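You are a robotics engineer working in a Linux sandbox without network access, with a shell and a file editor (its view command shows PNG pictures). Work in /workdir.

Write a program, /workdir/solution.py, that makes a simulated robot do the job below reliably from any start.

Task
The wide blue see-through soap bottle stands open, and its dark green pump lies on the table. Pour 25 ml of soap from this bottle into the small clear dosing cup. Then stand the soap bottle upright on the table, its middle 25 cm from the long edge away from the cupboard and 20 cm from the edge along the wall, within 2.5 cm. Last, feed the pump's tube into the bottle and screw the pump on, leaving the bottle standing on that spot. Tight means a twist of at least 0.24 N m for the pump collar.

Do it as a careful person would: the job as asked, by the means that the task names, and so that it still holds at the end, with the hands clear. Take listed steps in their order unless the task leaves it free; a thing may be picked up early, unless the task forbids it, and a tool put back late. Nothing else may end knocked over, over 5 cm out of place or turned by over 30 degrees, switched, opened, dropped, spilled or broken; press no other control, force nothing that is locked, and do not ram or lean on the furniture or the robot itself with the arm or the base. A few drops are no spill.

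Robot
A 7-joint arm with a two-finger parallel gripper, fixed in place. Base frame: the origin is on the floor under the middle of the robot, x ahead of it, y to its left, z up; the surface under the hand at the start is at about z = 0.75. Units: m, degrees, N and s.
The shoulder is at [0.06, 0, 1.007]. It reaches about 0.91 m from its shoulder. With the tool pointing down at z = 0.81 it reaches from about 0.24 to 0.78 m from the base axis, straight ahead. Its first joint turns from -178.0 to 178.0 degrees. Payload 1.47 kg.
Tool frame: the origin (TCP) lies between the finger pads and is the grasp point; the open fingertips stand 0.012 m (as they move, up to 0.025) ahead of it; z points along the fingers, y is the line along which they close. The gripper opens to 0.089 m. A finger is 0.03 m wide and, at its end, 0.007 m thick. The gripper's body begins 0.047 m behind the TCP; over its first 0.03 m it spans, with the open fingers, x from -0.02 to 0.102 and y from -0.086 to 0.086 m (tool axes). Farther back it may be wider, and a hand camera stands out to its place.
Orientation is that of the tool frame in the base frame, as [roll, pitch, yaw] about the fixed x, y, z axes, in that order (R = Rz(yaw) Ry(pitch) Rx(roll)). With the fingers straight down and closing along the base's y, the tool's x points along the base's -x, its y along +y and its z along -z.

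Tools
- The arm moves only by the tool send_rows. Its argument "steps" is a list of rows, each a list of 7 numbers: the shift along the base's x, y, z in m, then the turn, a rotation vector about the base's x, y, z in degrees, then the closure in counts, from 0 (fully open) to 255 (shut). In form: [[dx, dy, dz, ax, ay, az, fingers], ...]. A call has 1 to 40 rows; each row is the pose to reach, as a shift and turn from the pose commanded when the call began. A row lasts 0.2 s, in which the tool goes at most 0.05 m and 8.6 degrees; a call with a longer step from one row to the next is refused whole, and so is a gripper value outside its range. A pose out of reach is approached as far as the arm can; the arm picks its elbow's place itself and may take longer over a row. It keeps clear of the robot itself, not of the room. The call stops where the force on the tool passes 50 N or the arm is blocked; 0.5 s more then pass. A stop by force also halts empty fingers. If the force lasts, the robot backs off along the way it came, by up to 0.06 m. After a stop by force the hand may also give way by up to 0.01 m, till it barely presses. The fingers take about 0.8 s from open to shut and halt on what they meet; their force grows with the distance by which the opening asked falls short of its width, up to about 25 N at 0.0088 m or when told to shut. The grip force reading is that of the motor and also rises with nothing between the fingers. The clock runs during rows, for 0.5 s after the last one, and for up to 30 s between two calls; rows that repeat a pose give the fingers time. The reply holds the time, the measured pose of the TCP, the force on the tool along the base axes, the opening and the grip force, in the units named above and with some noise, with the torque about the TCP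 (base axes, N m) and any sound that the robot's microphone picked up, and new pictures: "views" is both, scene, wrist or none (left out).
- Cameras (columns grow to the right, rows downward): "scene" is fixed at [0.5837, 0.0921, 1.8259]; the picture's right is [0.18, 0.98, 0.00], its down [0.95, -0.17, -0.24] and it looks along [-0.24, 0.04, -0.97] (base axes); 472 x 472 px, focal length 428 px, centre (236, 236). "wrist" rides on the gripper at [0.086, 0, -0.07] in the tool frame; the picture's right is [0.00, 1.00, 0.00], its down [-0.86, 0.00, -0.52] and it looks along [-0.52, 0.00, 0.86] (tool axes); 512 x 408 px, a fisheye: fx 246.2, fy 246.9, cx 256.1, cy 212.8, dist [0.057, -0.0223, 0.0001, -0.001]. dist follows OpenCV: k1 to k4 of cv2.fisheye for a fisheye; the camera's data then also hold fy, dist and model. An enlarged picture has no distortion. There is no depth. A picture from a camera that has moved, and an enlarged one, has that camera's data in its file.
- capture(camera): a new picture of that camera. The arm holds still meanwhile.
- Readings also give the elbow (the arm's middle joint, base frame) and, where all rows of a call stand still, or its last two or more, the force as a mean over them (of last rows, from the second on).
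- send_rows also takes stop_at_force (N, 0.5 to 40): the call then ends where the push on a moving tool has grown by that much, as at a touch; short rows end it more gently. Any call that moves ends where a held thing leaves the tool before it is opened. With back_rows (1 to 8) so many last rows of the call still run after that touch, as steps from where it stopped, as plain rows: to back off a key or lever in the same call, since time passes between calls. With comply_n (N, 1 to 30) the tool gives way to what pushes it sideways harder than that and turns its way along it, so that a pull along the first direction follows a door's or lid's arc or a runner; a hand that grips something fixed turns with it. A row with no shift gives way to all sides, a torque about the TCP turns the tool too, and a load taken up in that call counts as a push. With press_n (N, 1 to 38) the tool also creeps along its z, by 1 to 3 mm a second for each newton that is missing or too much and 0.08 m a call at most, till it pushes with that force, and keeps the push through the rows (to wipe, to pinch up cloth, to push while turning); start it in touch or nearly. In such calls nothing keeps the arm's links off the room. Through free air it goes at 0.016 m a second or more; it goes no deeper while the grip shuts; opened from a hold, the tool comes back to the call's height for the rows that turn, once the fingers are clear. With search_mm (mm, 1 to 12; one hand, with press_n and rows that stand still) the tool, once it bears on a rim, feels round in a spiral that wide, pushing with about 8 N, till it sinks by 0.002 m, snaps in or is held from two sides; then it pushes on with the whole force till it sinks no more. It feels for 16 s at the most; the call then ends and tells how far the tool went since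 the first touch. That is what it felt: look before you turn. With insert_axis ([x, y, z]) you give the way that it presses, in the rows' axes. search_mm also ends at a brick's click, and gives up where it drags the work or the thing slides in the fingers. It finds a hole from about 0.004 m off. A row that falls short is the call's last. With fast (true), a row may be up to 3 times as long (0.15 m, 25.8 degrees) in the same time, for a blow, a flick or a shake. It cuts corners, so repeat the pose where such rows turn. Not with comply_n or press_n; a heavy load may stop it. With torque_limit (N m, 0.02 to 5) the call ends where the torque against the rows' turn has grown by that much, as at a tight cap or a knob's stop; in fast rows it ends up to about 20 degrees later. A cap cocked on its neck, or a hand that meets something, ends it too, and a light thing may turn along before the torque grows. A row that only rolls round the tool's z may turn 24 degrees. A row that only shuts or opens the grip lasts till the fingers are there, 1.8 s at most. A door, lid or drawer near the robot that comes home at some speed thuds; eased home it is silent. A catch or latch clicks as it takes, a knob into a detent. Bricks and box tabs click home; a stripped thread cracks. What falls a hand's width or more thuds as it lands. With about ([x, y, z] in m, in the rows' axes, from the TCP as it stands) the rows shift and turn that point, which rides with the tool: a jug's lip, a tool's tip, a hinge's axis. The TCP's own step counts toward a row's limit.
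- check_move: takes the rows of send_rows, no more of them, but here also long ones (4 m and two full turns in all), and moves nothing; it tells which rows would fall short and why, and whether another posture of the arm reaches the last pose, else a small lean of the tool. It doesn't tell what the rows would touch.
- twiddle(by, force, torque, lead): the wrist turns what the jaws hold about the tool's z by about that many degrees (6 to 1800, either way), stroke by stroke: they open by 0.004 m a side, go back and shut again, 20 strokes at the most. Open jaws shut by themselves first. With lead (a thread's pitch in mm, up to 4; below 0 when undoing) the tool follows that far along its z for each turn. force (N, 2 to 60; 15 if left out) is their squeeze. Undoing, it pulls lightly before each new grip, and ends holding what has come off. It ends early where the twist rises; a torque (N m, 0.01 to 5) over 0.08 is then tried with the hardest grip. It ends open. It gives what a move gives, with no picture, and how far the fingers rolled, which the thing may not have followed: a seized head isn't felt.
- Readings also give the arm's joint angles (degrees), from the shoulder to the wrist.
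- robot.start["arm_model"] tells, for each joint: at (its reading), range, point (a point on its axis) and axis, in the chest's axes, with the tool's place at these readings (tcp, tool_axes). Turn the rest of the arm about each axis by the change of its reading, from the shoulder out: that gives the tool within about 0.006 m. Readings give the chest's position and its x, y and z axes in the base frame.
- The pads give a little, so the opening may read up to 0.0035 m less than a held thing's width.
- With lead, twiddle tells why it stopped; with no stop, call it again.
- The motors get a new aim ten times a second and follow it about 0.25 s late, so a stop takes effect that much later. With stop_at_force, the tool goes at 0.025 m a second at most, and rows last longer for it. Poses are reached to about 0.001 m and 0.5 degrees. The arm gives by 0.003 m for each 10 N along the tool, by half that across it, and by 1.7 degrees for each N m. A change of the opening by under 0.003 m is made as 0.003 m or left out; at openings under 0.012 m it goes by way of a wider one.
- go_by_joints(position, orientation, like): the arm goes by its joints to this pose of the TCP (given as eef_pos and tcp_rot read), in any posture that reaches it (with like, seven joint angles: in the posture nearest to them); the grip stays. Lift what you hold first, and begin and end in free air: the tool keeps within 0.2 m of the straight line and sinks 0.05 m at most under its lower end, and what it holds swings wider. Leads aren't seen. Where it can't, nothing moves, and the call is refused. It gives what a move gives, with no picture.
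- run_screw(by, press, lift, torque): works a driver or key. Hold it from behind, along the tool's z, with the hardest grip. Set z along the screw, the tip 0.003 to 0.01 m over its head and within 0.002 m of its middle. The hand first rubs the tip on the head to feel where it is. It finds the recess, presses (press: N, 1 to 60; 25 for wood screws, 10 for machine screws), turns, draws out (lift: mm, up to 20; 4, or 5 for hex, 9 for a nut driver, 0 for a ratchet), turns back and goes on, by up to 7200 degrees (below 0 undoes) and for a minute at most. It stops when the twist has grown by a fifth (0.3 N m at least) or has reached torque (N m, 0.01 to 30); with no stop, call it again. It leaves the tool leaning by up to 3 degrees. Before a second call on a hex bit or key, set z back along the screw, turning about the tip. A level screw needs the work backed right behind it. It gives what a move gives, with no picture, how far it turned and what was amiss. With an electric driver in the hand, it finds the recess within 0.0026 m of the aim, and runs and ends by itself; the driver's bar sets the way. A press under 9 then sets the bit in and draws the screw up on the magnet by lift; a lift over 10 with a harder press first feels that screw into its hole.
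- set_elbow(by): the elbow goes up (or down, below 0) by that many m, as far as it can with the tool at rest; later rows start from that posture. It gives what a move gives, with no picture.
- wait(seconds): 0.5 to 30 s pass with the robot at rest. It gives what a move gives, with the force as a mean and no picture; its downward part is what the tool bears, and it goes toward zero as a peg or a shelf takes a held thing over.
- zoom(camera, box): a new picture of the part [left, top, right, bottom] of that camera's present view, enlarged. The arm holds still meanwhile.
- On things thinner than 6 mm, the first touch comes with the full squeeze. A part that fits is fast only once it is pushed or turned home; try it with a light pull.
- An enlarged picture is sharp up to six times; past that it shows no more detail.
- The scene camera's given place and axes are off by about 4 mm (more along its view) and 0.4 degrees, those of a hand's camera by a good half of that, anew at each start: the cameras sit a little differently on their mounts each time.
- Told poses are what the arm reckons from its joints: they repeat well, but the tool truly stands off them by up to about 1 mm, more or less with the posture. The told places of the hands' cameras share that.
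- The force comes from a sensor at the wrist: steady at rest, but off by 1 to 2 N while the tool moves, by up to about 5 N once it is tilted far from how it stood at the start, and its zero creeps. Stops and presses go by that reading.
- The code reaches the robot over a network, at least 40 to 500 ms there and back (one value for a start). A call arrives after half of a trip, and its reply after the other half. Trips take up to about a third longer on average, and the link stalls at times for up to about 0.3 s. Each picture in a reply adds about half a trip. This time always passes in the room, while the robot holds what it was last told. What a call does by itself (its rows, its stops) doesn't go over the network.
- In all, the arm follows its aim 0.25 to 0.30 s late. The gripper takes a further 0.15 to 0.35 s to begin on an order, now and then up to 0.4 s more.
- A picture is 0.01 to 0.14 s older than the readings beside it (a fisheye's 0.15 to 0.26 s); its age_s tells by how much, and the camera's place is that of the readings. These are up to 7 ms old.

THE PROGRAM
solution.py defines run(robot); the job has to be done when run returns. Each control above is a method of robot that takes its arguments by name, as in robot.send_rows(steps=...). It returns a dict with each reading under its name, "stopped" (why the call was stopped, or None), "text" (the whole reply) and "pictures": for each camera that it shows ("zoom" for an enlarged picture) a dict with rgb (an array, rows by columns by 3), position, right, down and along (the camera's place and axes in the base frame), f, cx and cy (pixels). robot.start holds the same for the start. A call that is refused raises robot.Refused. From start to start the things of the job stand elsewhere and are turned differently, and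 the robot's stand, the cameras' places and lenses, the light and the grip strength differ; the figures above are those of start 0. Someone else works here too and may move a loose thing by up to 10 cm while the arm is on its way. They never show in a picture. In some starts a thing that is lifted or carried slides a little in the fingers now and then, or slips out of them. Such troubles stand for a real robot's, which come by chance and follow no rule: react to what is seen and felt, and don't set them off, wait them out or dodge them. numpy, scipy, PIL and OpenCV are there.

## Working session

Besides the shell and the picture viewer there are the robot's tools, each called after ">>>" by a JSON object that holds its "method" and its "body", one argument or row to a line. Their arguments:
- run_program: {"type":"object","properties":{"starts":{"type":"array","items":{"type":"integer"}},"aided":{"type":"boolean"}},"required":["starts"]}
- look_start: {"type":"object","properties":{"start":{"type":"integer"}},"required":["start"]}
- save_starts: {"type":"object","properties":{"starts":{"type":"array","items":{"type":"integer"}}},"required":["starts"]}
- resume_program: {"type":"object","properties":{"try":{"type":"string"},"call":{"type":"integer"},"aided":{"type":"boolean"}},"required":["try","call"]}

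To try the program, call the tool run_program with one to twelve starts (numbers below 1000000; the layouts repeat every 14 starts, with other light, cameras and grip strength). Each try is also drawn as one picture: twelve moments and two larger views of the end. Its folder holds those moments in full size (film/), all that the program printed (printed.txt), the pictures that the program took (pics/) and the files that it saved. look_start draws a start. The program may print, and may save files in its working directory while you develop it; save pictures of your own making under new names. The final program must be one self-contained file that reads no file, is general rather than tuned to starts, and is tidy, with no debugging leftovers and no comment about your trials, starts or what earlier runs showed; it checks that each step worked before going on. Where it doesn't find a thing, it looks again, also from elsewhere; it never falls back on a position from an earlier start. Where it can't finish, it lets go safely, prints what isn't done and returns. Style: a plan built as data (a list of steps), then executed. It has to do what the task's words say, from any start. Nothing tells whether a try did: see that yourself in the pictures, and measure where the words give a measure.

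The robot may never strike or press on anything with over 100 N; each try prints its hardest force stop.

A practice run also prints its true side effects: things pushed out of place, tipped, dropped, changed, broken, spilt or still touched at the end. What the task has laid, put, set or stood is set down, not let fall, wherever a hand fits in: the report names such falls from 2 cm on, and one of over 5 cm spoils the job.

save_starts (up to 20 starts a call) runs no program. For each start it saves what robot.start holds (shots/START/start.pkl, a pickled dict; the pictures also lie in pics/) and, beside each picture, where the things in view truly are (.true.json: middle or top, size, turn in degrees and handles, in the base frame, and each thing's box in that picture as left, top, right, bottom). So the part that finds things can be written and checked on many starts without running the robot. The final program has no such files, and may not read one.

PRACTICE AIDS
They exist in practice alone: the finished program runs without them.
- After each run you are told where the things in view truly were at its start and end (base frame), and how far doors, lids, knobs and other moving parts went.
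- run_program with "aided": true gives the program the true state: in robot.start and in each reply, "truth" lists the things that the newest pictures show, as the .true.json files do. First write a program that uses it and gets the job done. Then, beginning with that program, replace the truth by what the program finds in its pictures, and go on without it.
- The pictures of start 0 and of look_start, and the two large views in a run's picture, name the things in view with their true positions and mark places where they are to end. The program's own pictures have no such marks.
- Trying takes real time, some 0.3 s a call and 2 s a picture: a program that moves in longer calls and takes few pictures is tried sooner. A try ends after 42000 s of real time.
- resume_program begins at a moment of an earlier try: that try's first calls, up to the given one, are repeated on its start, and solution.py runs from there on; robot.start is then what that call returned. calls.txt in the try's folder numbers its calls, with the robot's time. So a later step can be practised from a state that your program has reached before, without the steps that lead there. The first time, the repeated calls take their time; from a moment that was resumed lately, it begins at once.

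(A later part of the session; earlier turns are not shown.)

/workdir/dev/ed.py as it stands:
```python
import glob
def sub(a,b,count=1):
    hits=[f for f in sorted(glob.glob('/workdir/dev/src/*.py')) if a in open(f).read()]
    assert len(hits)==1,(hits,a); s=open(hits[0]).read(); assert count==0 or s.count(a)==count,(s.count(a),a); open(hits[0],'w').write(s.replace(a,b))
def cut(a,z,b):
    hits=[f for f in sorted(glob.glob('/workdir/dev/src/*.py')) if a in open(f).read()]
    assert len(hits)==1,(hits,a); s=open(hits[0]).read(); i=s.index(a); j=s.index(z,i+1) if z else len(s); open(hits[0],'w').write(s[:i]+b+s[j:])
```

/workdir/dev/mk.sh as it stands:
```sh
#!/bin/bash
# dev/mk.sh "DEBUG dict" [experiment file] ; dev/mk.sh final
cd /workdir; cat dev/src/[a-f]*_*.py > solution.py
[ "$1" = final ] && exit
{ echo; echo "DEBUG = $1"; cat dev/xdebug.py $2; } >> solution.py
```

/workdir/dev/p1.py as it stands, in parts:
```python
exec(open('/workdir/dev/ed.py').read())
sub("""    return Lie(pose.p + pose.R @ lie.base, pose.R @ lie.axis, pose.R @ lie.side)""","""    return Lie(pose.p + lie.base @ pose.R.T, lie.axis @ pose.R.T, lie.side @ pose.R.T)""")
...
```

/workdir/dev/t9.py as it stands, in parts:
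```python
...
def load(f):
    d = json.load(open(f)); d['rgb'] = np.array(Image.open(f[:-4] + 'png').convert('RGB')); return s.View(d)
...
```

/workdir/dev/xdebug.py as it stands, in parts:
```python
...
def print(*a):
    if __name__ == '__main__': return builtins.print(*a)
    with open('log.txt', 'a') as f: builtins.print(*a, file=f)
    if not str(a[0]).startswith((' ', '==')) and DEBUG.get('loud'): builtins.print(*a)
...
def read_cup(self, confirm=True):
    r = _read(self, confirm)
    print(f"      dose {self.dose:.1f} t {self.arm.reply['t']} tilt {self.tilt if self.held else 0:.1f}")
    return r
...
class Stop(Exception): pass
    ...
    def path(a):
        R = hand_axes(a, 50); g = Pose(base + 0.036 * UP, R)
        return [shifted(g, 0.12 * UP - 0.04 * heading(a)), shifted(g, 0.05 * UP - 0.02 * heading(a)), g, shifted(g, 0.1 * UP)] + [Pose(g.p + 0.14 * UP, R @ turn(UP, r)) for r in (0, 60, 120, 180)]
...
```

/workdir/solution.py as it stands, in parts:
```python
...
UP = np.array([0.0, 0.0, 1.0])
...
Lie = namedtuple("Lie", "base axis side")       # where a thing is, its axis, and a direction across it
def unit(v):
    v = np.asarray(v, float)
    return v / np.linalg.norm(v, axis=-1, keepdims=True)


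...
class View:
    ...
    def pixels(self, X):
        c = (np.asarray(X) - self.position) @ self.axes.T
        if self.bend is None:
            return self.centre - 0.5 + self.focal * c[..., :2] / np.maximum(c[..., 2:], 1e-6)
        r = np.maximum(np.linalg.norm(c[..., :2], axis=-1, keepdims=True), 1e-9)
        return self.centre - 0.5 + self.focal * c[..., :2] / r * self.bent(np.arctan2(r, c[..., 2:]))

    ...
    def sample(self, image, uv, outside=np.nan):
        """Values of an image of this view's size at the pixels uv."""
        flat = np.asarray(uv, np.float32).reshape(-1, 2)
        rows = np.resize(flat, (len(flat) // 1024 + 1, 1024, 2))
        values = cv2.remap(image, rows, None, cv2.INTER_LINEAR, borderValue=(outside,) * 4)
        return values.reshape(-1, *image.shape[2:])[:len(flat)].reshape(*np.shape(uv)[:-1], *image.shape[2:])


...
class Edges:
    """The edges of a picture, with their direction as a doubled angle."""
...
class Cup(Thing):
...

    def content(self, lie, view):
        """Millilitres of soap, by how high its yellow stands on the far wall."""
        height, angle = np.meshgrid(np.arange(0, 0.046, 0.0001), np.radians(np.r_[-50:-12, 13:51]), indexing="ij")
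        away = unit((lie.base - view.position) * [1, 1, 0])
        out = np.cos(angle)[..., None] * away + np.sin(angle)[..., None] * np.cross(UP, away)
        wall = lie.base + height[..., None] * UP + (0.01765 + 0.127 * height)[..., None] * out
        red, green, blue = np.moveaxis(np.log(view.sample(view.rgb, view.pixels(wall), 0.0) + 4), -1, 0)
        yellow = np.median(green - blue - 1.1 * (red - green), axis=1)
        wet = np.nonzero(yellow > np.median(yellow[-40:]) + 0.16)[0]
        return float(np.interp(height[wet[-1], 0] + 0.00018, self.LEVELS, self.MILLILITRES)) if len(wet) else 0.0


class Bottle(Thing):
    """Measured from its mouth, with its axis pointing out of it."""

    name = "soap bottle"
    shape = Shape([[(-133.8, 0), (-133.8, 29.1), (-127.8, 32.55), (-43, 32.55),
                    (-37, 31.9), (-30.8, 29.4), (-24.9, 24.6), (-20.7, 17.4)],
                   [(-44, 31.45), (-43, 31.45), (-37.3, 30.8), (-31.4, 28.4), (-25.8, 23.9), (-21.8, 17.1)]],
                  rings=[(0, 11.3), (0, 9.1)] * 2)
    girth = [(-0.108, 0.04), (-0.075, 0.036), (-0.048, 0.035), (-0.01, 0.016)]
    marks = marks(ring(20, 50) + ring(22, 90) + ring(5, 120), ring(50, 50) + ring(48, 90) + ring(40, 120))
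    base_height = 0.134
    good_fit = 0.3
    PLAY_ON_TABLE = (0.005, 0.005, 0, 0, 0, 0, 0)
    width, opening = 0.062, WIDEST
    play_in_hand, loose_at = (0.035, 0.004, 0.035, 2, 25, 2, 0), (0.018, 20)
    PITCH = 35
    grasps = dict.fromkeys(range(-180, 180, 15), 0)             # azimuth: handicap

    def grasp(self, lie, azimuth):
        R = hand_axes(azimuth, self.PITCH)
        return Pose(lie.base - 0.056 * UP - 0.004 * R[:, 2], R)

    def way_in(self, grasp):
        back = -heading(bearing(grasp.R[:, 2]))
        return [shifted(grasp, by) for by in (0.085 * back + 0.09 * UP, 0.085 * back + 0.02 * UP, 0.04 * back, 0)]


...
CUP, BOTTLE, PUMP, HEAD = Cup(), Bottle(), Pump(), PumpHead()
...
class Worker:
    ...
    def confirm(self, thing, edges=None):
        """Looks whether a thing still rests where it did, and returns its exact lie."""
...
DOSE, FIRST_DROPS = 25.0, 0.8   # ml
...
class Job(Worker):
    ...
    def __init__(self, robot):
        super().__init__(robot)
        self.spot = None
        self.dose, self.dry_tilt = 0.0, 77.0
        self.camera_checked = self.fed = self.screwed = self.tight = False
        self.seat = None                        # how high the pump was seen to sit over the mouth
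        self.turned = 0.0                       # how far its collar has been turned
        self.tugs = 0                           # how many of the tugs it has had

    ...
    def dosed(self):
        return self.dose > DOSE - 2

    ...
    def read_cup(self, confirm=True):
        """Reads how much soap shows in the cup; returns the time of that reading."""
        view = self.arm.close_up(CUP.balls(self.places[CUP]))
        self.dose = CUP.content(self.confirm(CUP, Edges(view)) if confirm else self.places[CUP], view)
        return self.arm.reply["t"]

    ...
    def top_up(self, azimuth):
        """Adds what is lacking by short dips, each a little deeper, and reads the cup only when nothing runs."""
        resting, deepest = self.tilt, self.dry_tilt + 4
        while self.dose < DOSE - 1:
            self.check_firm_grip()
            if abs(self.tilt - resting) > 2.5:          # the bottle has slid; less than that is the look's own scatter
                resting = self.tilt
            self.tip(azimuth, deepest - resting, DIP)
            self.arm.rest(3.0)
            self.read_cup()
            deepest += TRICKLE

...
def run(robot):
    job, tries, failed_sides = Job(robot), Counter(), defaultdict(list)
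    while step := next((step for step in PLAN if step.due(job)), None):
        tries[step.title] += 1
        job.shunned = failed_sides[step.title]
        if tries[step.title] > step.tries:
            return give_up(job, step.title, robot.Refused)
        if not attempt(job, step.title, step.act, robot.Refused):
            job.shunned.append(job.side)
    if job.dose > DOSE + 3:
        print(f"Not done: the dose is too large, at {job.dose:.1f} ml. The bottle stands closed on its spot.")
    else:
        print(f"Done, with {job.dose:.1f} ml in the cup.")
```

```bash
cd /workdir; cat > /tmp/e.py <<'E'
exec(open('/workdir/dev/ed.py').read())
cut('''    def content(self, lie, view):''', '''

class Bottle(Thing)''', '''    UNSETTLED = 5.0                                             # ml that may not show while the soap's edge is ragged

    def content(self, lie, view):
        """The least and the most millilitres of soap in it, by how high its yellow stands on the far wall."""
        angles = np.arange(-60, 61)
        height, angle = np.meshgrid(np.arange(0, 0.046, 0.0001), np.radians(angles), indexing="ij")
        away = unit((lie.base - view.position) * [1, 1, 0])
        out = np.cos(angle)[..., None] * away + np.sin(angle)[..., None] * np.cross(UP, away)
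        wall = lie.base + height[..., None] * UP + (0.01765 + 0.127 * height)[..., None] * out
        red, green, blue = np.moveaxis(np.log(view.sample(view.rgb, view.pixels(wall), 0.0) + 4), -1, 0)
        yellow = green - blue - 1.1 * (red - green)
        beside_stream = np.median(yellow[:, (np.abs(angles) > 12) & (np.abs(angles) <= 50)], axis=1)
        dry = np.median(beside_stream[-40:])
        wet = np.nonzero(beside_stream > dry + 0.16)[0]
        if not len(wet):
            return 0.0, 0.0
        shown = float(np.interp(height[wet[-1], 0] + 0.00018, self.LEVELS, self.MILLILITRES))
        band = ndimage.gaussian_filter(yellow - dry, 1.5)[max(wet[-1] - 15, 0):wet[-1] + 15]
        edge = 0.0001 * np.clip((band - 0.12) / 0.08, 0, 1).sum(axis=0)
        ragged = np.median(np.abs(edge[12:] - 2 * edge[6:-6] + edge[:-12])) > 0.00009
        return shown, shown + self.UNSETTLED * ragged
''')
sub('''        self.dose, self.dry_tilt = 0.0, 77.0
''', '''        self.dose = self.dose_at_most = 0.0
        self.dry_tilt = 77.0
''')
sub("return self.dose > DOSE - 2", "return self.dose_at_most > DOSE - 2")
sub("self.dose = CUP.content(self.confirm(CUP, Edges(view)) if confirm else self.places[CUP], view)", "self.dose, self.dose_at_most = CUP.content(self.confirm(CUP, Edges(view)) if confirm else self.places[CUP], view)")
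sub("while self.dose < DOSE - 1:", "while self.dose_at_most < DOSE - 1:")
sub('''    else:
        print(f"Done, with {job.dose:.1f} ml in the cup.")''', '''    elif job.dose < DOSE - 2:
        print(f"Done; the soap has not settled, and shows between {job.dose:.1f} and {job.dose_at_most:.1f} ml in the cup.")
    else:
        print(f"Done, with {job.dose:.1f} ml in the cup.")''')
E
python3 /tmp/e.py; sed -i 's/print(f"      dose {self.dose:.1f} t/print(f"      dose {self.dose:.1f}{"~" * (self.dose_at_most > self.dose)} t/' dev/xdebug.py; dev/mk.sh final; cat > dev/t14.py <<'E'
import sys, importlib.util; sys.path.insert(0, '/workdir/dev')
import t9; from t12 import rows
spec = importlib.util.spec_from_file_location('n', '/workdir/solution.py'); n = importlib.util.module_from_spec(spec); spec.loader.exec_module(n)
from collections import Counter
c = Counter(); worst = 0
for r in rows:
    lo, hi = n.CUP.content(n.Lie(*r['fit']), t9.load(r['f'])); worst = max(worst, abs(lo - r['dose']))
    c[r['lab'] or (r['run'], r['seg']), bool(hi > lo)] += 1
print(worst); [print(k, v) for k, v in c.items()]
E
python3 dev/t14.py; sed -n 80,200p dev/xdebug.py
```

```text
0
('stream', True) 130
('smooth2', False) 72
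('smooth2', True) 4
('stuck', True) 17
(('077_start120', 3), True) 16
(('077_start120', 3), False) 1
(('077_start123', 0), False) 4
(('077_start123', 3), False) 1
(('077_start124', 0), False) 5
(('077_start124', 3), False) 1
('stream', False) 2
('smooth1', False) 46
(('081_start117', 0), False) 3
    ok = _attempt(job, title, act, refusal)
    if title.startswith('check the hand'): print('   camera', job.arm.camera_error * 1000)
    if title.startswith(("see how", "screw", "tighten", "ease", "shift", "feel")) and 'pump collar' in TRUTH:
        job.arm.picture(); b, c, s = TRUTH['soap pump bottle'], TRUTH['pump collar'], TRUTH['pump swivel']
        print(f"   >> seat {job.seat and round(job.seat * 1000, 1)} rel {wrapped(c['yaw'] - b['yaw'] + 90) - 90:.0f} pivot {s['pivot'][2]} off {((np.array(b['centre'][:2]) - job.spot) * 1000).round(0)} tilt {b['tilt']} {c['tilt']} tugs {job.tugs} turned {job.turned:.0f}")
    if title.startswith('measure') and 'table top' in TRUTH and job.spot is not None: print('   spot err', (job.spot - np.array(TRUTH['table top']['top'][:2]) - [-0.22, 0.425]) * 1000)
    if any(title.startswith(k) for k in DEBUG.get('save', ())):
        job.arm.rest(0.5); sv = job.survey
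        save(job, f"state_{job.arm.reply['t']:.1f}.pkl"); print(f"   saved {job.arm.reply['t']:.1f}")
    return ok
_Job, _run = Job, run
def run(robot):
    global Job
    if DEBUG.get('resume'):
        f = glob.glob(f"/workdir/runs/{DEBUG['resume']}/state_{DEBUG.get('state', robot.start['t']):.1f}.pkl") or print('NO STATE', robot.start['t'])
        u = Un(open(f[0], 'rb')); u.robot, u.seen = robot, {}; job = u.load(); job.arm.reply = robot.start
    else:
        job = _Job(robot)
    J[0] = job
    for t in robot.start.get('truth', []): TRUTH[t['name']] = t
    if 'experiment' in globals() and not DEBUG.get('stop') and not DEBUG.get('after'): return experiment(job)
    class Same:
        def __new__(cls, robot): return job
        free_hand = _Job.free_hand
    Job = Same
    try:
        _run(robot)
        if DEBUG.get('after'):
            job.arm.rest(0.5); save(job, f"state_{job.arm.reply['t']:.1f}.pkl"); print(f"   saved {job.arm.reply['t']:.1f}"); raise Stop
    except Stop:
        if 'experiment' in globals(): experiment(job)
    finally: Job = _Job

def quick(job, tag=''):
    v = job.arm.close_up(CUP.balls(job.places[CUP])); e = Edges(v)
    d = CUP.content(job.confirm(CUP, e), v)
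    print(f"      level {d:.2f} t {job.arm.reply['t']} {tag}")
    return d
def empty_cup(job):
    """Turns the cup over, so that the report tells how much was in it."""
    arm, base = job.arm, job.places[CUP].base
    def path(a):
        R = hand_axes(a, 50); g = Pose(base + 0.036 * UP, R)
        return [shifted(g, 0.12 * UP - 0.04 * heading(a)), shifted(g, 0.05 * UP - 0.02 * heading(a)), g, shifted(g, 0.1 * UP)] + [Pose(g.p + 0.14 * UP, R @ turn(UP, r)) for r in (0, 60, 120, 180)]
    arm.open_to(WIDEST)
    a = job.reach({a: path(a) for a in range(-180, 180, 30)}, ignore=CUP)
    P = path(a)
    arm.line(P[1]); arm.line(P[2]); arm.open_to(0.04); say('cup gripped'); arm.line(P[3]); arm.line(P[2]); arm.open_to(WIDEST); arm.line(P[1]); quick(job, 'after lift')
    arm.line(P[2]); arm.open_to(0.04)
    for p in P[3:]: arm.line(p)
    arm.line(Pose(P[-1].p, turn_onto(P[-1].R @ P[2].R.T @ UP, -UP) @ P[-1].R))
    arm.rest(10); arm.picture()

def disc(c, v):
    red, green, blue = np.moveaxis(np.log(v.rgb + 4), -1, 0); y = (green - blue - 1.1 * (red - green)).astype(np.float32)
    hs = np.arange(0.002, 0.04, 0.0001); a = np.radians(np.arange(0, 360, 4)); out = np.c_[np.cos(a), np.sin(a), 0 * a]
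    def ringv(dr): return v.sample(y, v.pixels(c.base + hs[:, None, None] * UP + (0.01765 + 0.127 * hs + dr)[:, None, None] * out), 0.)
    h = hs[(ringv(-0.0004) - ringv(0.0004)).mean(1).argmax()]
    return float(np.interp(h + 0.0004, CUP.LEVELS, CUP.MILLILITRES))
def quick(job, tag='', refit=True):
    v = job.arm.close_up(CUP.balls(job.places[CUP]))
    c = job.confirm(CUP, Edges(v)) if refit else job.places[CUP]
    d = CUP.content(c, v); R = v.axes.T @ job.arm.mount.R
    hand = angle_between(R @ [math.cos(math.radians(35)), 0, -math.sin(math.radians(35))], UP)
    print(f"      level {d:.1f} disc {disc(c, v):.1f} hand {hand:.2f} t {job.arm.reply['t']} {tag}")
    return d

if DEBUG.get('shove'):
    SHOVES = {'find the soap bottle': BOTTLE, 'pick up the bottle': CUP, 'find the pump': PUMP, 'pick up the pump': BOTTLE, 'feed the tube into the bottle': HEAD}
    _attempt2 = attempt
    def attempt(job, title, act, refusal):
        ok = _attempt2(job, title, act, refusal)
        if ok and title in SHOVES:
            thing = SHOVES.pop(title); rnd = np.random.default_rng(int(job.arm.reply['t'] * 10)); lie = job.places[thing]
            saved = dict(job.room.things); job.room.things.pop(thing)
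            if thing is HEAD: job.room.things.pop(BOTTLE)
            for _ in range(200):
                d = rnd.choice([0.025, 0.04, 0.065, 0.1]) * heading(rnd.uniform(0, 360)); p = lie.base + d
                free = all(job.room.distance(on_table(p + k * lie.axis * [1, 1, 0], 0.05)[None])[0] > 0.045 and job.room.distance(on_table(p, 0.1)[None])[0] > 0.08 for k in (0, 0.06, 0.12))
                if free and beyond(job.edges, p) < -0.07 and 0.33 < np.linalg.norm(p[:2]) < 0.72: break
            else: d = np.zeros(3)
            job.room.things = saved; job.note(thing, lie._replace(base=lie.base + d))
            if thing is HEAD: job.note(BOTTLE, job.places[BOTTLE]._replace(base=job.places[BOTTLE].base + d))
            if title in ('pick up the pump', 'feed the tube into the bottle'): job.spot = job.spot + d[:2]
            print(f"SHOVE {thing.name} {(d * 1000).round()}")
        return ok
```

```bash
cd /workdir; dev/mk.sh "dict(fits=0, moves=0, stop='stand the bottle on its spot', short=0)" dev/x20.py; python3 -c "import ast;ast.parse(open('solution.py').read())"
```

```text
(no output)
```

>>> {"method": "run_program", "body": {
  "starts": [120,138,123,134,124,110],
  "aided": true
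}}

```text
start 120: the program crashed; ended at 171 s after 111 calls; force stops 0; side effects: soap bottle tipped; soap bottle is still touched; picture: runs/083_start120/film.png
truly, at the start (base frame, m): soap pump bottle middle [0.31, 0.141, 0.817], turned -148.0 degrees; dosing cup middle [0.268, 0.007, 0.774], turned -152.0 degrees; table top top [0.7, -0.025, 0.75], turned 0.0 degrees; pump collar middle [0.654, 0.239, 0.771], turned 0.0 degrees; soap pump middle [0.656, 0.151, 0.76], slid to -0.0 (shut 0.0, open 0.011)
truly, at the end (base frame, m): soap pump bottle middle [0.224, -0.038, 0.837], turned 135.0 degrees; dosing cup middle [0.268, 0.007, 0.774], turned -152.0 degrees; table top top [0.7, -0.025, 0.75], turned 0.0 degrees; jar lid middle [0.59, -0.2, 0.779], turned 0.0 degrees; travel jar middle [0.59, -0.2, 0.766], turned 0.0 degrees
truly, parts that move: soap pump slides from 0 (shut) to 11 (open) mm: -0 at the start, -0 to -0 on the way, -0 at the end; white spray button slides from 0 (shut) to 5 (open) mm: -0 at the start, -0 to -0 on the way, -0 at the end; blue spray button slides from 0 (shut) to 5 (open) mm: -0 at the start, -0 to -0 on the way, -0 at the end; pump swivel turns from 0 (shut) to 360 (open) degrees: -0 at the start, -0 to -0 on the way, -0 at the end
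Traceback (most recent call last):
  File "solution.py", line 1533, in run
    _run(robot)
    ~~~~^^^^^^^
  File "solution.py", line 1418, in run
    if not attempt(job, step.title, step.act, robot.Refused):
           ~~~~~~~^^^^^^^^^^^^^^^^^^^^^^^^^^^^^^^^^^^^^^^^^^
  File "solution.py", line 1507, in attempt
    ok = _attempt(job, title, act, refusal)
  File "solution.py", line 1391, in attempt
    act(job)
    ~~~^^^^^
  File "solution.py", line 1172, in pour
    self.tip_till_soap_comes(azimuth)
    ~~~~~~~~~~~~~~~~~~~~~~~~^^^^^^^^^
  File "solution.py", line 1132, in tip_till_soap_comes
    self.read_cup()
    ~~~~~~~~~~~~~^^
  File "solution.py", line 1494, in read_cup
    print(f"      dose {self.dose:.1f}{"~" * (self.dose_at_most > self.dose)} t {self.arm.reply['t']} tilt {self.tilt if self.held else 0:.1f}")
                                       ~~~~^~~~~~~~~~~~~~~~~~~~~~~~~~~~~~~~~
TypeError: can't multiply sequence by non-int of type 'numpy.bool'

start 138: the program crashed; ended at 189 s after 111 calls; force stops 0; side effects: soap bottle tipped; soap bottle is still touched; picture: runs/083_start138/film.png
truly, at the start (base frame, m): soap pump bottle middle [0.393, 0.07, 0.817], turned 81.0 degrees; dosing cup middle [0.678, -0.079, 0.774], turned -80.0 degrees; table top top [0.7, -0.025, 0.75], turned 0.0 degrees; pump collar middle [0.654, 0.239, 0.771], turned 0.0 degrees; soap pump middle [0.656, 0.151, 0.76], slid to -0.0 (shut 0.0, open 0.011)
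truly, at the end (base frame, m): soap pump bottle middle [0.709, -0.025, 0.837], turned 146.0 degrees; dosing cup middle [0.678, -0.079, 0.774], turned -80.0 degrees; table top top [0.7, -0.025, 0.75], turned 0.0 degrees; sponge middle [0.72, -0.2, 0.766]; soap pump middle [0.656, 0.151, 0.76], slid to -0.0 (shut 0.0, open 0.011); pump swivel middle [0.653, 0.172, 0.763], turned to -0.0 degrees (shut 0.0, open 360.0); pump collar middle [0.654, 0.239, 0.771], turned 0.0 degrees; bottle cap middle [0.69, -0.335, 0.831], turned -95.0 degrees; medium travel bottle middle [0.69, -0.335, 0.793], turned -95.0 degrees; bottle cap middle [0.6, -0.33, 0.831], turned -85.0 degrees; funnel middle [0.795, -0.32, 0.787], turned 110.0 degrees; medium travel bottle middle [0.6, -0.33, 0.793], turned -85.0 degrees; khaki cloth middle [0.997, -0.174, 0.764], its own corners [[0.858, -0.308, 0.753], [1.08, -0.386, 0.753], [1.149, -0.044, 0.753], [0.932, 0.038, 0.753]], 52% lying open; spray top middle [0.761, 0.333, 0.811], turned 20.0 degrees; blue spray button middle [0.761, 0.333, 0.874], slid to -0.0 (shut 0.0, open 0.005); tall spray bottle middle [0.761, 0.333, 0.803], turned 20.0 degrees
truly, parts that move: soap pump slides from 0 (shut) to 11 (open) mm: -0 at the start, -0 to -0 on the way, -0 at the end; pump swivel turns from 0 (shut) to 360 (open) degrees: -0 at the start, -0 to -0 on the way, -0 at the end; white spray button slides from 0 (shut) to 5 (open) mm: -0 at the start, -0 to -0 on the way, -0 at the end; blue spray button slides from 0 (shut) to 5 (open) mm: -0 at the start, -0 to -0 on the way, -0 at the end; kitchen scale tare button slides from 0 (shut) to 2 (open) mm: -0 at the start, -0 to -0 on the way, -0 at the end
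Traceback (most recent call last):
  File "solution.py", line 1533, in run
    _run(robot)
    ~~~~^^^^^^^
  File "solution.py", line 1418, in run
    if not attempt(job, step.title, step.act, robot.Refused):
           ~~~~~~~^^^^^^^^^^^^^^^^^^^^^^^^^^^^^^^^^^^^^^^^^^
  File "solution.py", line 1507, in attempt
    ok = _attempt(job, title, act, refusal)
  File "solution.py", line 1391, in attempt
    act(job)
    ~~~^^^^^
  File "solution.py", line 1172, in pour
    self.tip_till_soap_comes(azimuth)
    ~~~~~~~~~~~~~~~~~~~~~~~~^^^^^^^^^
  File "solution.py", line 1132, in tip_till_soap_comes
    self.read_cup()
    ~~~~~~~~~~~~~^^
  File "solution.py", line 1494, in read_cup
    print(f"      dose {self.dose:.1f}{"~" * (self.dose_at_most > self.dose)} t {self.arm.reply['t']} tilt {self.tilt if self.held else 0:.1f}")
                                       ~~~~^~~~~~~~~~~~~~~~~~~~~~~~~~~~~~~~~
TypeError: can't multiply sequence by non-int of type 'numpy.bool'

start 123: the program crashed; ended at 199 s after 117 calls; force stops 0; side effects: soap bottle tipped; soap bottle is still touched; picture: runs/083_start123/film.png
truly, at the start (base frame, m): soap pump bottle middle [0.471, 0.085, 0.817], turned 4.0 degrees; dosing cup middle [0.288, -0.186, 0.774], turned -100.0 degrees; table top top [0.7, -0.025, 0.75], turned 0.0 degrees; jar lid middle [0.59, -0.2, 0.779], turned 0.0 degrees; bottle cap middle [0.6, -0.33, 0.831], turned -85.0 degrees; travel jar middle [0.59, -0.2, 0.766], turned 0.0 degrees; medium travel bottle middle [0.6, -0.33, 0.793], turned -85.0 degrees; bottle cap middle [0.69, -0.335, 0.831], turned -95.0 degrees; medium travel bottle middle [0.69, -0.335, 0.793], turned -95.0 degrees; sponge middle [0.72, -0.2, 0.766]
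truly, at the end (base frame, m): soap pump bottle middle [0.243, -0.231, 0.841], turned -45.0 degrees; dosing cup middle [0.288, -0.186, 0.774], turned -100.0 degrees; table top top [0.7, -0.025, 0.75], turned 0.0 degrees; jar lid middle [0.59, -0.2, 0.779], turned 0.0 degrees; bottle cap middle [0.6, -0.33, 0.831], turned -85.0 degrees; medium travel bottle middle [0.6, -0.33, 0.793], turned -85.0 degrees
truly, parts that move: soap pump slides from 0 (shut) to 11 (open) mm: -0 at the start, -0 to -0 on the way, -0 at the end; pump swivel turns from 0 (shut) to 360 (open) degrees: -0 at the start, -0 to -0 on the way, -0 at the end; white spray button slides from 0 (shut) to 5 (open) mm: -0 at the start, -0 to -0 on the way, -0 at the end; blue spray button slides from 0 (shut) to 5 (open) mm: -0 at the start, -0 to -0 on the way, -0 at the end; kitchen scale tare button slides from 0 (shut) to 2 (open) mm: -0 at the start, -0 to -0 on the way, -0 at the end
Traceback (most recent call last):
  File "solution.py", line 1533, in run
    _run(robot)
    ~~~~^^^^^^^
  File "solution.py", line 1418, in run
    if not attempt(job, step.title, step.act, robot.Refused):
           ~~~~~~~^^^^^^^^^^^^^^^^^^^^^^^^^^^^^^^^^^^^^^^^^^
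  File "solution.py", line 1507, in attempt
    ok = _attempt(job, title, act, refusal)
  File "solution.py", line 1391, in attempt
    act(job)
    ~~~^^^^^
  File "solution.py", line 1172, in pour
    self.tip_till_soap_comes(azimuth)
    ~~~~~~~~~~~~~~~~~~~~~~~~^^^^^^^^^
  File "solution.py", line 1132, in tip_till_soap_comes
    self.read_cup()
    ~~~~~~~~~~~~~^^
  File "solution.py", line 1494, in read_cup
    print(f"      dose {self.dose:.1f}{"~" * (self.dose_at_most > self.dose)} t {self.arm.reply['t']} tilt {self.tilt if self.held else 0:.1f}")
                                       ~~~~^~~~~~~~~~~~~~~~~~~~~~~~~~~~~~~~~
TypeError: can't multiply sequence by non-int of type 'numpy.bool'

start 134: the program crashed; ended at 159 s after 102 calls; force stops 0; side effects: soap bottle tipped; soap bottle is still touched; picture: runs/083_start134/film.png
truly, at the start (base frame, m): soap pump bottle middle [0.31, 0.141, 0.817], turned -148.0 degrees; dosing cup middle [0.268, 0.007, 0.774], turned -152.0 degrees; table top top [0.7, -0.025, 0.75], turned 0.0 degrees; jar lid middle [0.59, -0.2, 0.779], turned 0.0 degrees; bottle cap middle [0.6, -0.33, 0.831], turned -85.0 degrees; travel jar middle [0.59, -0.2, 0.766], turned 0.0 degrees; medium travel bottle middle [0.6, -0.33, 0.793], turned -85.0 degrees
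truly, at the end (base frame, m): soap pump bottle middle [0.223, -0.038, 0.835], turned 135.0 degrees; dosing cup middle [0.268, 0.007, 0.774], turned -152.0 degrees; table top top [0.7, -0.025, 0.75], turned 0.0 degrees; jar lid middle [0.59, -0.2, 0.779], turned 0.0 degrees; travel jar middle [0.59, -0.2, 0.766], turned 0.0 degrees
truly, parts that move: soap pump slides from 0 (shut) to 11 (open) mm: -0 at the start, -0 to -0 on the way, -0 at the end; pump swivel turns from 0 (shut) to 360 (open) degrees: -0 at the start, -0 to -0 on the way, -0 at the end; white spray button slides from 0 (shut) to 5 (open) mm: -0 at the start, -0 to -0 on the way, -0 at the end; blue spray button slides from 0 (shut) to 5 (open) mm: -0 at the start, -0 to -0 on the way, -0 at the end
Traceback (most recent call last):
  File "solution.py", line 1533, in run
    _run(robot)
    ~~~~^^^^^^^
  File "solution.py", line 1418, in run
    if not attempt(job, step.title, step.act, robot.Refused):
           ~~~~~~~^^^^^^^^^^^^^^^^^^^^^^^^^^^^^^^^^^^^^^^^^^
  File "solution.py", line 1507, in attempt
    ok = _attempt(job, title, act, refusal)
  File "solution.py", line 1391, in attempt
    act(job)
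    ~~~^^^^^
  File "solution.py", line 1172, in pour
    self.tip_till_soap_comes(azimuth)
    ~~~~~~~~~~~~~~~~~~~~~~~~^^^^^^^^^
  File "solution.py", line 1132, in tip_till_soap_comes
    self.read_cup()
    ~~~~~~~~~~~~~^^
  File "solution.py", line 1494, in read_cup
    print(f"      dose {self.dose:.1f}{"~" * (self.dose_at_most > self.dose)} t {self.arm.reply['t']} tilt {self.tilt if self.held else 0:.1f}")
                                       ~~~~^~~~~~~~~~~~~~~~~~~~~~~~~~~~~~~~~
TypeError: can't multiply sequence by non-int of type 'numpy.bool'

start 124: the program crashed; ended at 209 s after 118 calls; force stops 0; side effects: soap bottle tipped; soap bottle is still touched; picture: runs/083_start124/film.png
truly, at the start (base frame, m): soap pump bottle middle [0.393, 0.07, 0.817], turned 81.0 degrees; dosing cup middle [0.678, -0.079, 0.774], turned -80.0 degrees; table top top [0.7, -0.025, 0.75], turned 0.0 degrees; soap pump middle [0.656, 0.151, 0.76], slid to -0.0 (shut 0.0, open 0.011); pump collar middle [0.654, 0.239, 0.771], turned 0.0 degrees; white spray button middle [0.699, 0.343, 0.859], slid to -0.0 (shut 0.0, open 0.005); spray hood middle [0.699, 0.343, 0.856], turned -25.0 degrees; jar lid middle [0.59, -0.2, 0.779], turned 0.0 degrees; spray top middle [0.699, 0.343, 0.803], turned -25.0 degrees; travel jar middle [0.59, -0.2, 0.766], turned 0.0 degrees; blue spray button middle [0.761, 0.333, 0.874], slid to -0.0 (shut 0.0, open 0.005); spray top middle [0.761, 0.333, 0.811], turned 20.0 degrees; slim spray bottle middle [0.699, 0.343, 0.795], turned -25.0 degrees
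truly, at the end (base frame, m): soap pump bottle middle [0.724, -0.033, 0.839], turned 127.0 degrees; dosing cup middle [0.678, -0.079, 0.774], turned -80.0 degrees; table top top [0.7, -0.025, 0.75], turned 0.0 degrees; sponge middle [0.72, -0.2, 0.766]; soap pump middle [0.656, 0.151, 0.76], slid to -0.0 (shut 0.0, open 0.011); pump swivel middle [0.653, 0.172, 0.763], turned to -0.0 degrees (shut 0.0, open 360.0); pump collar middle [0.654, 0.239, 0.771], turned 0.0 degrees; bottle cap middle [0.69, -0.335, 0.831], turned -95.0 degrees; medium travel bottle middle [0.69, -0.335, 0.793], turned -95.0 degrees; funnel middle [0.795, -0.32, 0.787], turned 110.0 degrees; bottle cap middle [0.6, -0.33, 0.831], turned -85.0 degrees; medium travel bottle middle [0.6, -0.33, 0.793], turned -85.0 degrees; khaki cloth middle [0.997, -0.174, 0.764], its own corners [[0.858, -0.308, 0.753], [1.08, -0.386, 0.753], [1.149, -0.044, 0.753], [0.932, 0.038, 0.753]], 52% lying open; spray top middle [0.761, 0.333, 0.811], turned 20.0 degrees; blue spray button middle [0.761, 0.333, 0.874], slid to -0.0 (shut 0.0, open 0.005); tall spray bottle middle [0.761, 0.333, 0.803], turned 20.0 degrees
truly, parts that move: soap pump slides from 0 (shut) to 11 (open) mm: -0 at the start, -0 to -0 on the way, -0 at the end; white spray button slides from 0 (shut) to 5 (open) mm: -0 at the start, -0 to -0 on the way, -0 at the end; blue spray button slides from 0 (shut) to 5 (open) mm: -0 at the start, -0 to -0 on the way, -0 at the end; kitchen scale tare button slides from 0 (shut) to 2 (open) mm: -0 at the start, -0 to -0 on the way, -0 at the end; pump swivel turns from 0 (shut) to 360 (open) degrees: -0 at the start, -0 to -0 on the way, -0 at the end
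Traceback (most recent call last):
  File "solution.py", line 1533, in run
    _run(robot)
    ~~~~^^^^^^^
  File "solution.py", line 1418, in run
    if not attempt(job, step.title, step.act, robot.Refused):
           ~~~~~~~^^^^^^^^^^^^^^^^^^^^^^^^^^^^^^^^^^^^^^^^^^
  File "solution.py", line 1507, in attempt
    ok = _attempt(job, title, act, refusal)
  File "solution.py", line 1391, in attempt
    act(job)
    ~~~^^^^^
  File "solution.py", line 1172, in pour
    self.tip_till_soap_comes(azimuth)
    ~~~~~~~~~~~~~~~~~~~~~~~~^^^^^^^^^
  File "solution.py", line 1132, in tip_till_soap_comes
    self.read_cup()
    ~~~~~~~~~~~~~^^
  File "solution.py", line 1494, in read_cup
    print(f"      dose {self.dose:.1f}{"~" * (self.dose_at_most > self.dose)} t {self.arm.reply['t']} tilt {self.tilt if self.held else 0:.1f}")
                                       ~~~~^~~~~~~~~~~~~~~~~~~~~~~~~~~~~~~~~
TypeError: can't multiply sequence by non-int of type 'numpy.bool'

start 110: the program crashed; ended at 166 s after 100 calls; force stops 0; side effects: soap bottle tipped; soap bottle is still touched; picture: runs/083_start110/film.png
truly, at the start (base frame, m): soap pump bottle middle [0.393, 0.07, 0.817], turned 81.0 degrees; dosing cup middle [0.678, -0.079, 0.774], turned -80.0 degrees; table top top [0.7, -0.025, 0.75], turned 0.0 degrees
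truly, at the end (base frame, m): soap pump bottle middle [0.711, -0.024, 0.834], turned 160.0 degrees; dosing cup middle [0.678, -0.079, 0.774], turned -80.0 degrees; table top top [0.7, -0.025, 0.75], turned 0.0 degrees; sponge middle [0.72, -0.2, 0.766]; soap pump middle [0.656, 0.151, 0.76], slid to -0.0 (shut 0.0, open 0.011); pump swivel middle [0.653, 0.172, 0.763], turned to -0.0 degrees (shut 0.0, open 360.0); pump collar middle [0.654, 0.239, 0.771], turned 0.0 degrees; bottle cap middle [0.69, -0.335, 0.831], turned -95.0 degrees; medium travel bottle middle [0.69, -0.335, 0.793], turned -95.0 degrees; bottle cap middle [0.6, -0.33, 0.831], turned -85.0 degrees; medium travel bottle middle [0.6, -0.33, 0.793], turned -85.0 degrees; khaki cloth middle [0.997, -0.174, 0.764], its own corners [[0.858, -0.308, 0.753], [1.08, -0.386, 0.753], [1.149, -0.044, 0.753], [0.932, 0.038, 0.753]], 52% lying open; spray top middle [0.761, 0.333, 0.811], turned 20.0 degrees; blue spray button middle [0.761, 0.333, 0.874], slid to -0.0 (shut 0.0, open 0.005); tall spray bottle middle [0.761, 0.333, 0.803], turned 20.0 degrees; spray top middle [0.699, 0.343, 0.803], turned -25.0 degrees
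truly, parts that move: white spray button slides from 0 (shut) to 5 (open) mm: -0 at the start, -0 to -0 on the way, -0 at the end; blue spray button slides from 0 (shut) to 5 (open) mm: -0 at the start, -0 to -0 on the way, -0 at the end; soap pump slides from 0 (shut) to 11 (open) mm: -0 at the start, -0 to -0 on the way, -0 at the end; kitchen scale tare button slides from 0 (shut) to 2 (open) mm: -0 at the start, -0 to -0 on the way, -0 at the end; pump swivel turns from 0 (shut) to 360 (open) degrees: -0 at the start, -0 to -0 on the way, -0 at the end
Traceback (most recent call last):
  File "solution.py", line 1533, in run
    _run(robot)
    ~~~~^^^^^^^
  File "solution.py", line 1418, in run
    if not attempt(job, step.title, step.act, robot.Refused):
           ~~~~~~~^^^^^^^^^^^^^^^^^^^^^^^^^^^^^^^^^^^^^^^^^^
  File "solution.py", line 1507, in attempt
    ok = _attempt(job, title, act, refusal)
  File "solution.py", line 1391, in attempt
    act(job)
    ~~~^^^^^
  File "solution.py", line 1172, in pour
    self.tip_till_soap_comes(azimuth)
    ~~~~~~~~~~~~~~~~~~~~~~~~^^^^^^^^^
  File "solution.py", line 1132, in tip_till_soap_comes
    self.read_cup()
    ~~~~~~~~~~~~~^^
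  File "solution.py", line 1494, in read_cup
    print(f"      dose {self.dose:.1f}{"~" * (self.dose_at_most > self.dose)} t {self.arm.reply['t']} tilt {self.tilt if self.held else 0:.1f}")
                                       ~~~~^~~~~~~~~~~~~~~~~~~~~~~~~~~~~~~~~
TypeError: can't multiply sequence by non-int of type 'numpy.bool'
```

```bash
cd /workdir; sed -i 's/{"~" \* (self.dose_at_most > self.dose)}/{"~" * int(self.dose_at_most > self.dose)}/' dev/xdebug.py; python3 - <<'E'
exec(open('/workdir/dev/ed.py').read())
sub("return shown, shown + self.UNSETTLED * ragged", "return shown, shown + (self.UNSETTLED if ragged else 0.0)")
E
dev/mk.sh "dict(fits=0, moves=0, stop='stand the bottle on its spot', short=0)" dev/x20.py; grep -n '"~"' solution.py
```

```text
1494:    print(f"      dose {self.dose:.1f}{"~" * int(self.dose_at_most > self.dose)} t {self.arm.reply['t']} tilt {self.tilt if self.held else 0:.1f}")
```

>>> {"method": "run_program", "body": {
  "starts": [120,138,123,134,124,110],
  "aided": true
}}

```text
start 120: the program ran to its end; ended at 363 s after 216 calls; force stops 0; side effects: dosing cup tipped; spilled 24 ml or g; dosing cup was pushed out of place; dosing cup is still touched; something was spilt; picture: runs/084_start120/film.png
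truly, at the start (base frame, m): soap pump bottle middle [0.31, 0.141, 0.817], turned -148.0 degrees; dosing cup middle [0.268, 0.007, 0.774], turned -152.0 degrees; table top top [0.7, -0.025, 0.75], turned 0.0 degrees; pump collar middle [0.654, 0.239, 0.771], turned 0.0 degrees; soap pump middle [0.656, 0.151, 0.76], slid to -0.0 (shut 0.0, open 0.011)
truly, at the end (base frame, m): soap pump bottle middle [0.309, 0.142, 0.817], turned -30.0 degrees; dosing cup middle [0.329, -0.005, 0.908], turned 116.0 degrees; table top top [0.7, -0.025, 0.75], turned 0.0 degrees; jar lid middle [0.59, -0.2, 0.779], turned 0.0 degrees; travel jar middle [0.59, -0.2, 0.766], turned 0.0 degrees; soap pump middle [0.656, 0.151, 0.76], slid to -0.0 (shut 0.0, open 0.011); pump collar middle [0.654, 0.239, 0.771], turned 0.0 degrees; bottle cap middle [0.6, -0.33, 0.831], turned -85.0 degrees; medium travel bottle middle [0.6, -0.33, 0.793], turned -85.0 degrees
truly, parts that move: soap pump slides from 0 (shut) to 11 (open) mm: -0 at the start, -0 to -0 on the way, -0 at the end; white spray button slides from 0 (shut) to 5 (open) mm: -0 at the start, -0 to -0 on the way, -0 at the end; blue spray button slides from 0 (shut) to 5 (open) mm: -0 at the start, -0 to -0 on the way, -0 at the end; pump swivel turns from 0 (shut) to 360 (open) degrees: -0 at the start, -0 to -0 on the way, -0 at the end; kitchen scale tare button slides from 0 (shut) to 2 (open) mm: -0 at the start, -0 to -0 on the way, -0 at the end

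start 138: the program ran to its end; ended at 296 s after 166 calls; force stops 0; side effects: dosing cup tipped; spilled 23 ml or g; dosing cup was pushed out of place; dosing cup is still touched; something was spilt; picture: runs/084_start138/film.png
truly, at the start (base frame, m): soap pump bottle middle [0.393, 0.07, 0.817], turned 81.0 degrees; dosing cup middle [0.678, -0.079, 0.774], turned -80.0 degrees; table top top [0.7, -0.025, 0.75], turned 0.0 degrees; pump collar middle [0.654, 0.239, 0.771], turned 0.0 degrees; soap pump middle [0.656, 0.151, 0.76], slid to -0.0 (shut 0.0, open 0.011)
truly, at the end (base frame, m): soap pump bottle middle [0.395, 0.071, 0.817], turned -100.0 degrees; dosing cup middle [0.623, -0.059, 0.909], turned 71.0 degrees; table top top [0.7, -0.025, 0.75], turned 0.0 degrees; jar lid middle [0.59, -0.2, 0.779], turned 0.0 degrees; sponge middle [0.72, -0.2, 0.766]; soap pump middle [0.656, 0.151, 0.76], slid to -0.0 (shut 0.0, open 0.011); medium travel bottle middle [0.6, -0.33, 0.793], turned -85.0 degrees; pump swivel middle [0.653, 0.172, 0.763], turned to -0.0 degrees (shut 0.0, open 360.0); pump collar middle [0.654, 0.239, 0.771], turned 0.0 degrees; funnel middle [0.795, -0.32, 0.787], turned 110.0 degrees; khaki cloth middle [0.997, -0.174, 0.764], its own corners [[0.858, -0.308, 0.753], [1.08, -0.386, 0.753], [1.149, -0.044, 0.753], [0.932, 0.038, 0.753]], 52% lying open; mixing cup middle [0.785, -0.445, 0.8], turned 0.0 degrees; white spray button middle [0.699, 0.343, 0.859], slid to -0.0 (shut 0.0, open 0.005); spray hood middle [0.699, 0.343, 0.856], turned -25.0 degrees; spray top middle [0.699, 0.343, 0.803], turned -25.0 degrees; blue spray button middle [0.761, 0.333, 0.874], slid to -0.0 (shut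 0.0, open 0.005)
truly, parts that move: soap pump slides from 0 (shut) to 11 (open) mm: -0 at the start, -0 to -0 on the way, -0 at the end; white spray button slides from 0 (shut) to 5 (open) mm: -0 at the start, -0 to -0 on the way, -0 at the end; blue spray button slides from 0 (shut) to 5 (open) mm: -0 at the start, -0 to -0 on the way, -0 at the end; kitchen scale tare button slides from 0 (shut) to 2 (open) mm: -0 at the start, -0 to -0 on the way, -0 at the end; pump swivel turns from 0 (shut) to 360 (open) degrees: -0 at the start, -0 to -0 on the way, -0 at the end

start 123: the program ran to its end; ended at 347 s after 196 calls; force stops 0; side effects: dosing cup tipped; spilled 24 ml or g; dosing cup was pushed out of place; dosing cup is still touched; something was spilt; picture: runs/084_start123/film.png
truly, at the start (base frame, m): soap pump bottle middle [0.471, 0.085, 0.817], turned 4.0 degrees; dosing cup middle [0.288, -0.186, 0.774], turned -100.0 degrees; table top top [0.7, -0.025, 0.75], turned 0.0 degrees; jar lid middle [0.59, -0.2, 0.779], turned 0.0 degrees; bottle cap middle [0.6, -0.33, 0.831], turned -85.0 degrees; travel jar middle [0.59, -0.2, 0.766], turned 0.0 degrees; medium travel bottle middle [0.6, -0.33, 0.793], turned -85.0 degrees; bottle cap middle [0.69, -0.335, 0.831], turned -95.0 degrees; medium travel bottle middle [0.69, -0.335, 0.793], turned -95.0 degrees; sponge middle [0.72, -0.2, 0.766]
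truly, at the end (base frame, m): soap pump bottle middle [0.472, 0.086, 0.817], turned 30.0 degrees; dosing cup middle [0.34, -0.205, 0.909], turned -37.0 degrees; table top top [0.7, -0.025, 0.75], turned 0.0 degrees; jar lid middle [0.59, -0.2, 0.779], turned 0.0 degrees; travel jar middle [0.59, -0.2, 0.766], turned 0.0 degrees; bottle cap middle [0.6, -0.33, 0.831], turned -85.0 degrees; medium travel bottle middle [0.6, -0.33, 0.793], turned -85.0 degrees; bottle cap middle [0.69, -0.335, 0.831], turned -95.0 degrees; medium travel bottle middle [0.69, -0.335, 0.793], turned -95.0 degrees; sponge middle [0.72, -0.2, 0.766]
truly, parts that move: soap pump slides from 0 (shut) to 11 (open) mm: -0 at the start, -0 to -0 on the way, -0 at the end; pump swivel turns from 0 (shut) to 360 (open) degrees: -0 at the start, -0 to -0 on the way, -0 at the end; white spray button slides from 0 (shut) to 5 (open) mm: -0 at the start, -0 to -0 on the way, -0 at the end; blue spray button slides from 0 (shut) to 5 (open) mm: -0 at the start, -0 to -0 on the way, -0 at the end; kitchen scale tare button slides from 0 (shut) to 2 (open) mm: -0 at the start, -0 to -0 on the way, -0 at the end

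start 134: the program ran to its end; ended at 282 s after 166 calls; force stops 0; side effects: dosing cup tipped; spilled 25 ml or g; dosing cup was pushed out of place; dosing cup is still touched; something was spilt; picture: runs/084_start134/film.png
truly, at the start (base frame, m): soap pump bottle middle [0.31, 0.141, 0.817], turned -148.0 degrees; dosing cup middle [0.268, 0.007, 0.774], turned -152.0 degrees; table top top [0.7, -0.025, 0.75], turned 0.0 degrees; jar lid middle [0.59, -0.2, 0.779], turned 0.0 degrees; bottle cap middle [0.6, -0.33, 0.831], turned -85.0 degrees; travel jar middle [0.59, -0.2, 0.766], turned 0.0 degrees; medium travel bottle middle [0.6, -0.33, 0.793], turned -85.0 degrees
truly, at the end (base frame, m): soap pump bottle middle [0.309, 0.141, 0.817], turned 30.0 degrees; dosing cup middle [0.33, 0.023, 0.908], turned -150.0 degrees; table top top [0.7, -0.025, 0.75], turned 0.0 degrees; jar lid middle [0.59, -0.2, 0.779], turned 0.0 degrees; travel jar middle [0.59, -0.2, 0.766], turned 0.0 degrees; soap pump middle [0.656, 0.151, 0.76], slid to -0.0 (shut 0.0, open 0.011); pump swivel middle [0.653, 0.172, 0.763], turned to -0.0 degrees (shut 0.0, open 360.0); pump collar middle [0.654, 0.239, 0.771], turned 0.0 degrees; medium travel bottle middle [0.6, -0.33, 0.793], turned -85.0 degrees
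truly, parts that move: soap pump slides from 0 (shut) to 11 (open) mm: -0 at the start, -0 to -0 on the way, -0 at the end; pump swivel turns from 0 (shut) to 360 (open) degrees: -0 at the start, -0 to -0 on the way, -0 at the end; white spray button slides from 0 (shut) to 5 (open) mm: -0 at the start, -0 to -0 on the way, -0 at the end; blue spray button slides from 0 (shut) to 5 (open) mm: -0 at the start, -0 to -0 on the way, -0 at the end; kitchen scale tare button slides from 0 (shut) to 2 (open) mm: -0 at the start, -0 to -0 on the way, -0 at the end

start 124: the program ran to its end; ended at 338 s after 177 calls; force stops 0; side effects: dosing cup tipped; spilled 24 ml or g; dosing cup was pushed out of place; dosing cup is still touched; something was spilt; picture: runs/084_start124/film.png
truly, at the start (base frame, m): soap pump bottle middle [0.393, 0.07, 0.817], turned 81.0 degrees; dosing cup middle [0.678, -0.079, 0.774], turned -80.0 degrees; table top top [0.7, -0.025, 0.75], turned 0.0 degrees; soap pump middle [0.656, 0.151, 0.76], slid to -0.0 (shut 0.0, open 0.011); pump collar middle [0.654, 0.239, 0.771], turned 0.0 degrees; white spray button middle [0.699, 0.343, 0.859], slid to -0.0 (shut 0.0, open 0.005); spray hood middle [0.699, 0.343, 0.856], turned -25.0 degrees; jar lid middle [0.59, -0.2, 0.779], turned 0.0 degrees; spray top middle [0.699, 0.343, 0.803], turned -25.0 degrees; travel jar middle [0.59, -0.2, 0.766], turned 0.0 degrees; blue spray button middle [0.761, 0.333, 0.874], slid to -0.0 (shut 0.0, open 0.005); spray top middle [0.761, 0.333, 0.811], turned 20.0 degrees; slim spray bottle middle [0.699, 0.343, 0.795], turned -25.0 degrees
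truly, at the end (base frame, m): soap pump bottle middle [0.394, 0.071, 0.817], turned -75.0 degrees; dosing cup middle [0.623, -0.057, 0.907], turned 71.0 degrees; table top top [0.7, -0.025, 0.75], turned 0.0 degrees; jar lid middle [0.59, -0.2, 0.779], turned 0.0 degrees; sponge middle [0.72, -0.2, 0.766]; soap pump middle [0.656, 0.151, 0.76], slid to -0.0 (shut 0.0, open 0.011); bottle cap middle [0.6, -0.33, 0.831], turned -85.0 degrees; pump swivel middle [0.653, 0.172, 0.763], turned to -0.0 degrees (shut 0.0, open 360.0); medium travel bottle middle [0.6, -0.33, 0.793], turned -85.0 degrees; pump collar middle [0.654, 0.239, 0.771], turned 0.0 degrees; funnel middle [0.795, -0.32, 0.787], turned 110.0 degrees; khaki cloth middle [0.997, -0.174, 0.764], its own corners [[0.858, -0.308, 0.753], [1.08, -0.386, 0.753], [1.149, -0.044, 0.753], [0.932, 0.038, 0.753]], 52% lying open; mixing cup middle [0.785, -0.445, 0.8], turned 0.0 degrees; spray top middle [0.699, 0.343, 0.803], turned -25.0 degrees; blue spray button middle [0.761, 0.333, 0.874], slid to -0.0 (shut 0.0, open 0.005); spray top middle [0.761, 0.333, 0.811], turned 20.0 degrees
truly, parts that move: soap pump slides from 0 (shut) to 11 (open) mm: -0 at the start, -0 to -0 on the way, -0 at the end; white spray button slides from 0 (shut) to 5 (open) mm: -0 at the start, -0 to -0 on the way, -0 at the end; blue spray button slides from 0 (shut) to 5 (open) mm: -0 at the start, -0 to -0 on the way, -0 at the end; kitchen scale tare button slides from 0 (shut) to 2 (open) mm: -0 at the start, -0 to -0 on the way, -0 at the end; pump swivel turns from 0 (shut) to 360 (open) degrees: -0 at the start, -0 to -0 on the way, -0 at the end

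start 110: the program ran to its end; ended at 287 s after 159 calls; force stops 0; side effects: dosing cup tipped; spilled 24 ml or g; dosing cup was pushed out of place; dosing cup is still touched; something was spilt; picture: runs/084_start110/film.png
truly, at the start (base frame, m): soap pump bottle middle [0.393, 0.07, 0.817], turned 81.0 degrees; dosing cup middle [0.678, -0.079, 0.774], turned -80.0 degrees; table top top [0.7, -0.025, 0.75], turned 0.0 degrees
truly, at the end (base frame, m): soap pump bottle middle [0.394, 0.072, 0.817], turned -99.0 degrees; dosing cup middle [0.624, -0.057, 0.905], turned 70.0 degrees; table top top [0.7, -0.025, 0.75], turned 0.0 degrees; jar lid middle [0.59, -0.2, 0.779], turned 0.0 degrees; sponge middle [0.72, -0.2, 0.766]; soap pump middle [0.656, 0.151, 0.76], slid to -0.0 (shut 0.0, open 0.011); pump swivel middle [0.653, 0.172, 0.763], turned to -0.0 degrees (shut 0.0, open 360.0); bottle cap middle [0.69, -0.335, 0.831], turned -95.0 degrees; medium travel bottle middle [0.69, -0.335, 0.793], turned -95.0 degrees; pump collar middle [0.654, 0.239, 0.771], turned 0.0 degrees; khaki cloth middle [0.997, -0.174, 0.764], its own corners [[0.858, -0.308, 0.753], [1.08, -0.386, 0.753], [1.149, -0.044, 0.753], [0.932, 0.038, 0.753]], 52% lying open; white spray button middle [0.699, 0.343, 0.859], slid to -0.0 (shut 0.0, open 0.005); spray hood middle [0.699, 0.343, 0.856], turned -25.0 degrees; spray top middle [0.699, 0.343, 0.803], turned -25.0 degrees; blue spray button middle [0.761, 0.333, 0.874], slid to -0.0 (shut 0.0, open 0.005); spray top middle [0.761, 0.333, 0.811], turned 20.0 degrees
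truly, parts that move: white spray button slides from 0 (shut) to 5 (open) mm: -0 at the start, -0 to -0 on the way, -0 at the end; blue spray button slides from 0 (shut) to 5 (open) mm: -0 at the start, -0 to -0 on the way, -0 at the end; soap pump slides from 0 (shut) to 11 (open) mm: -0 at the start, -0 to -0 on the way, -0 at the end; kitchen scale tare button slides from 0 (shut) to 2 (open) mm: -0 at the start, -0 to -0 on the way, -0 at the end; pump swivel turns from 0 (shut) to 360 (open) degrees: -0 at the start, -0 to -0 on the way, -0 at the end
```

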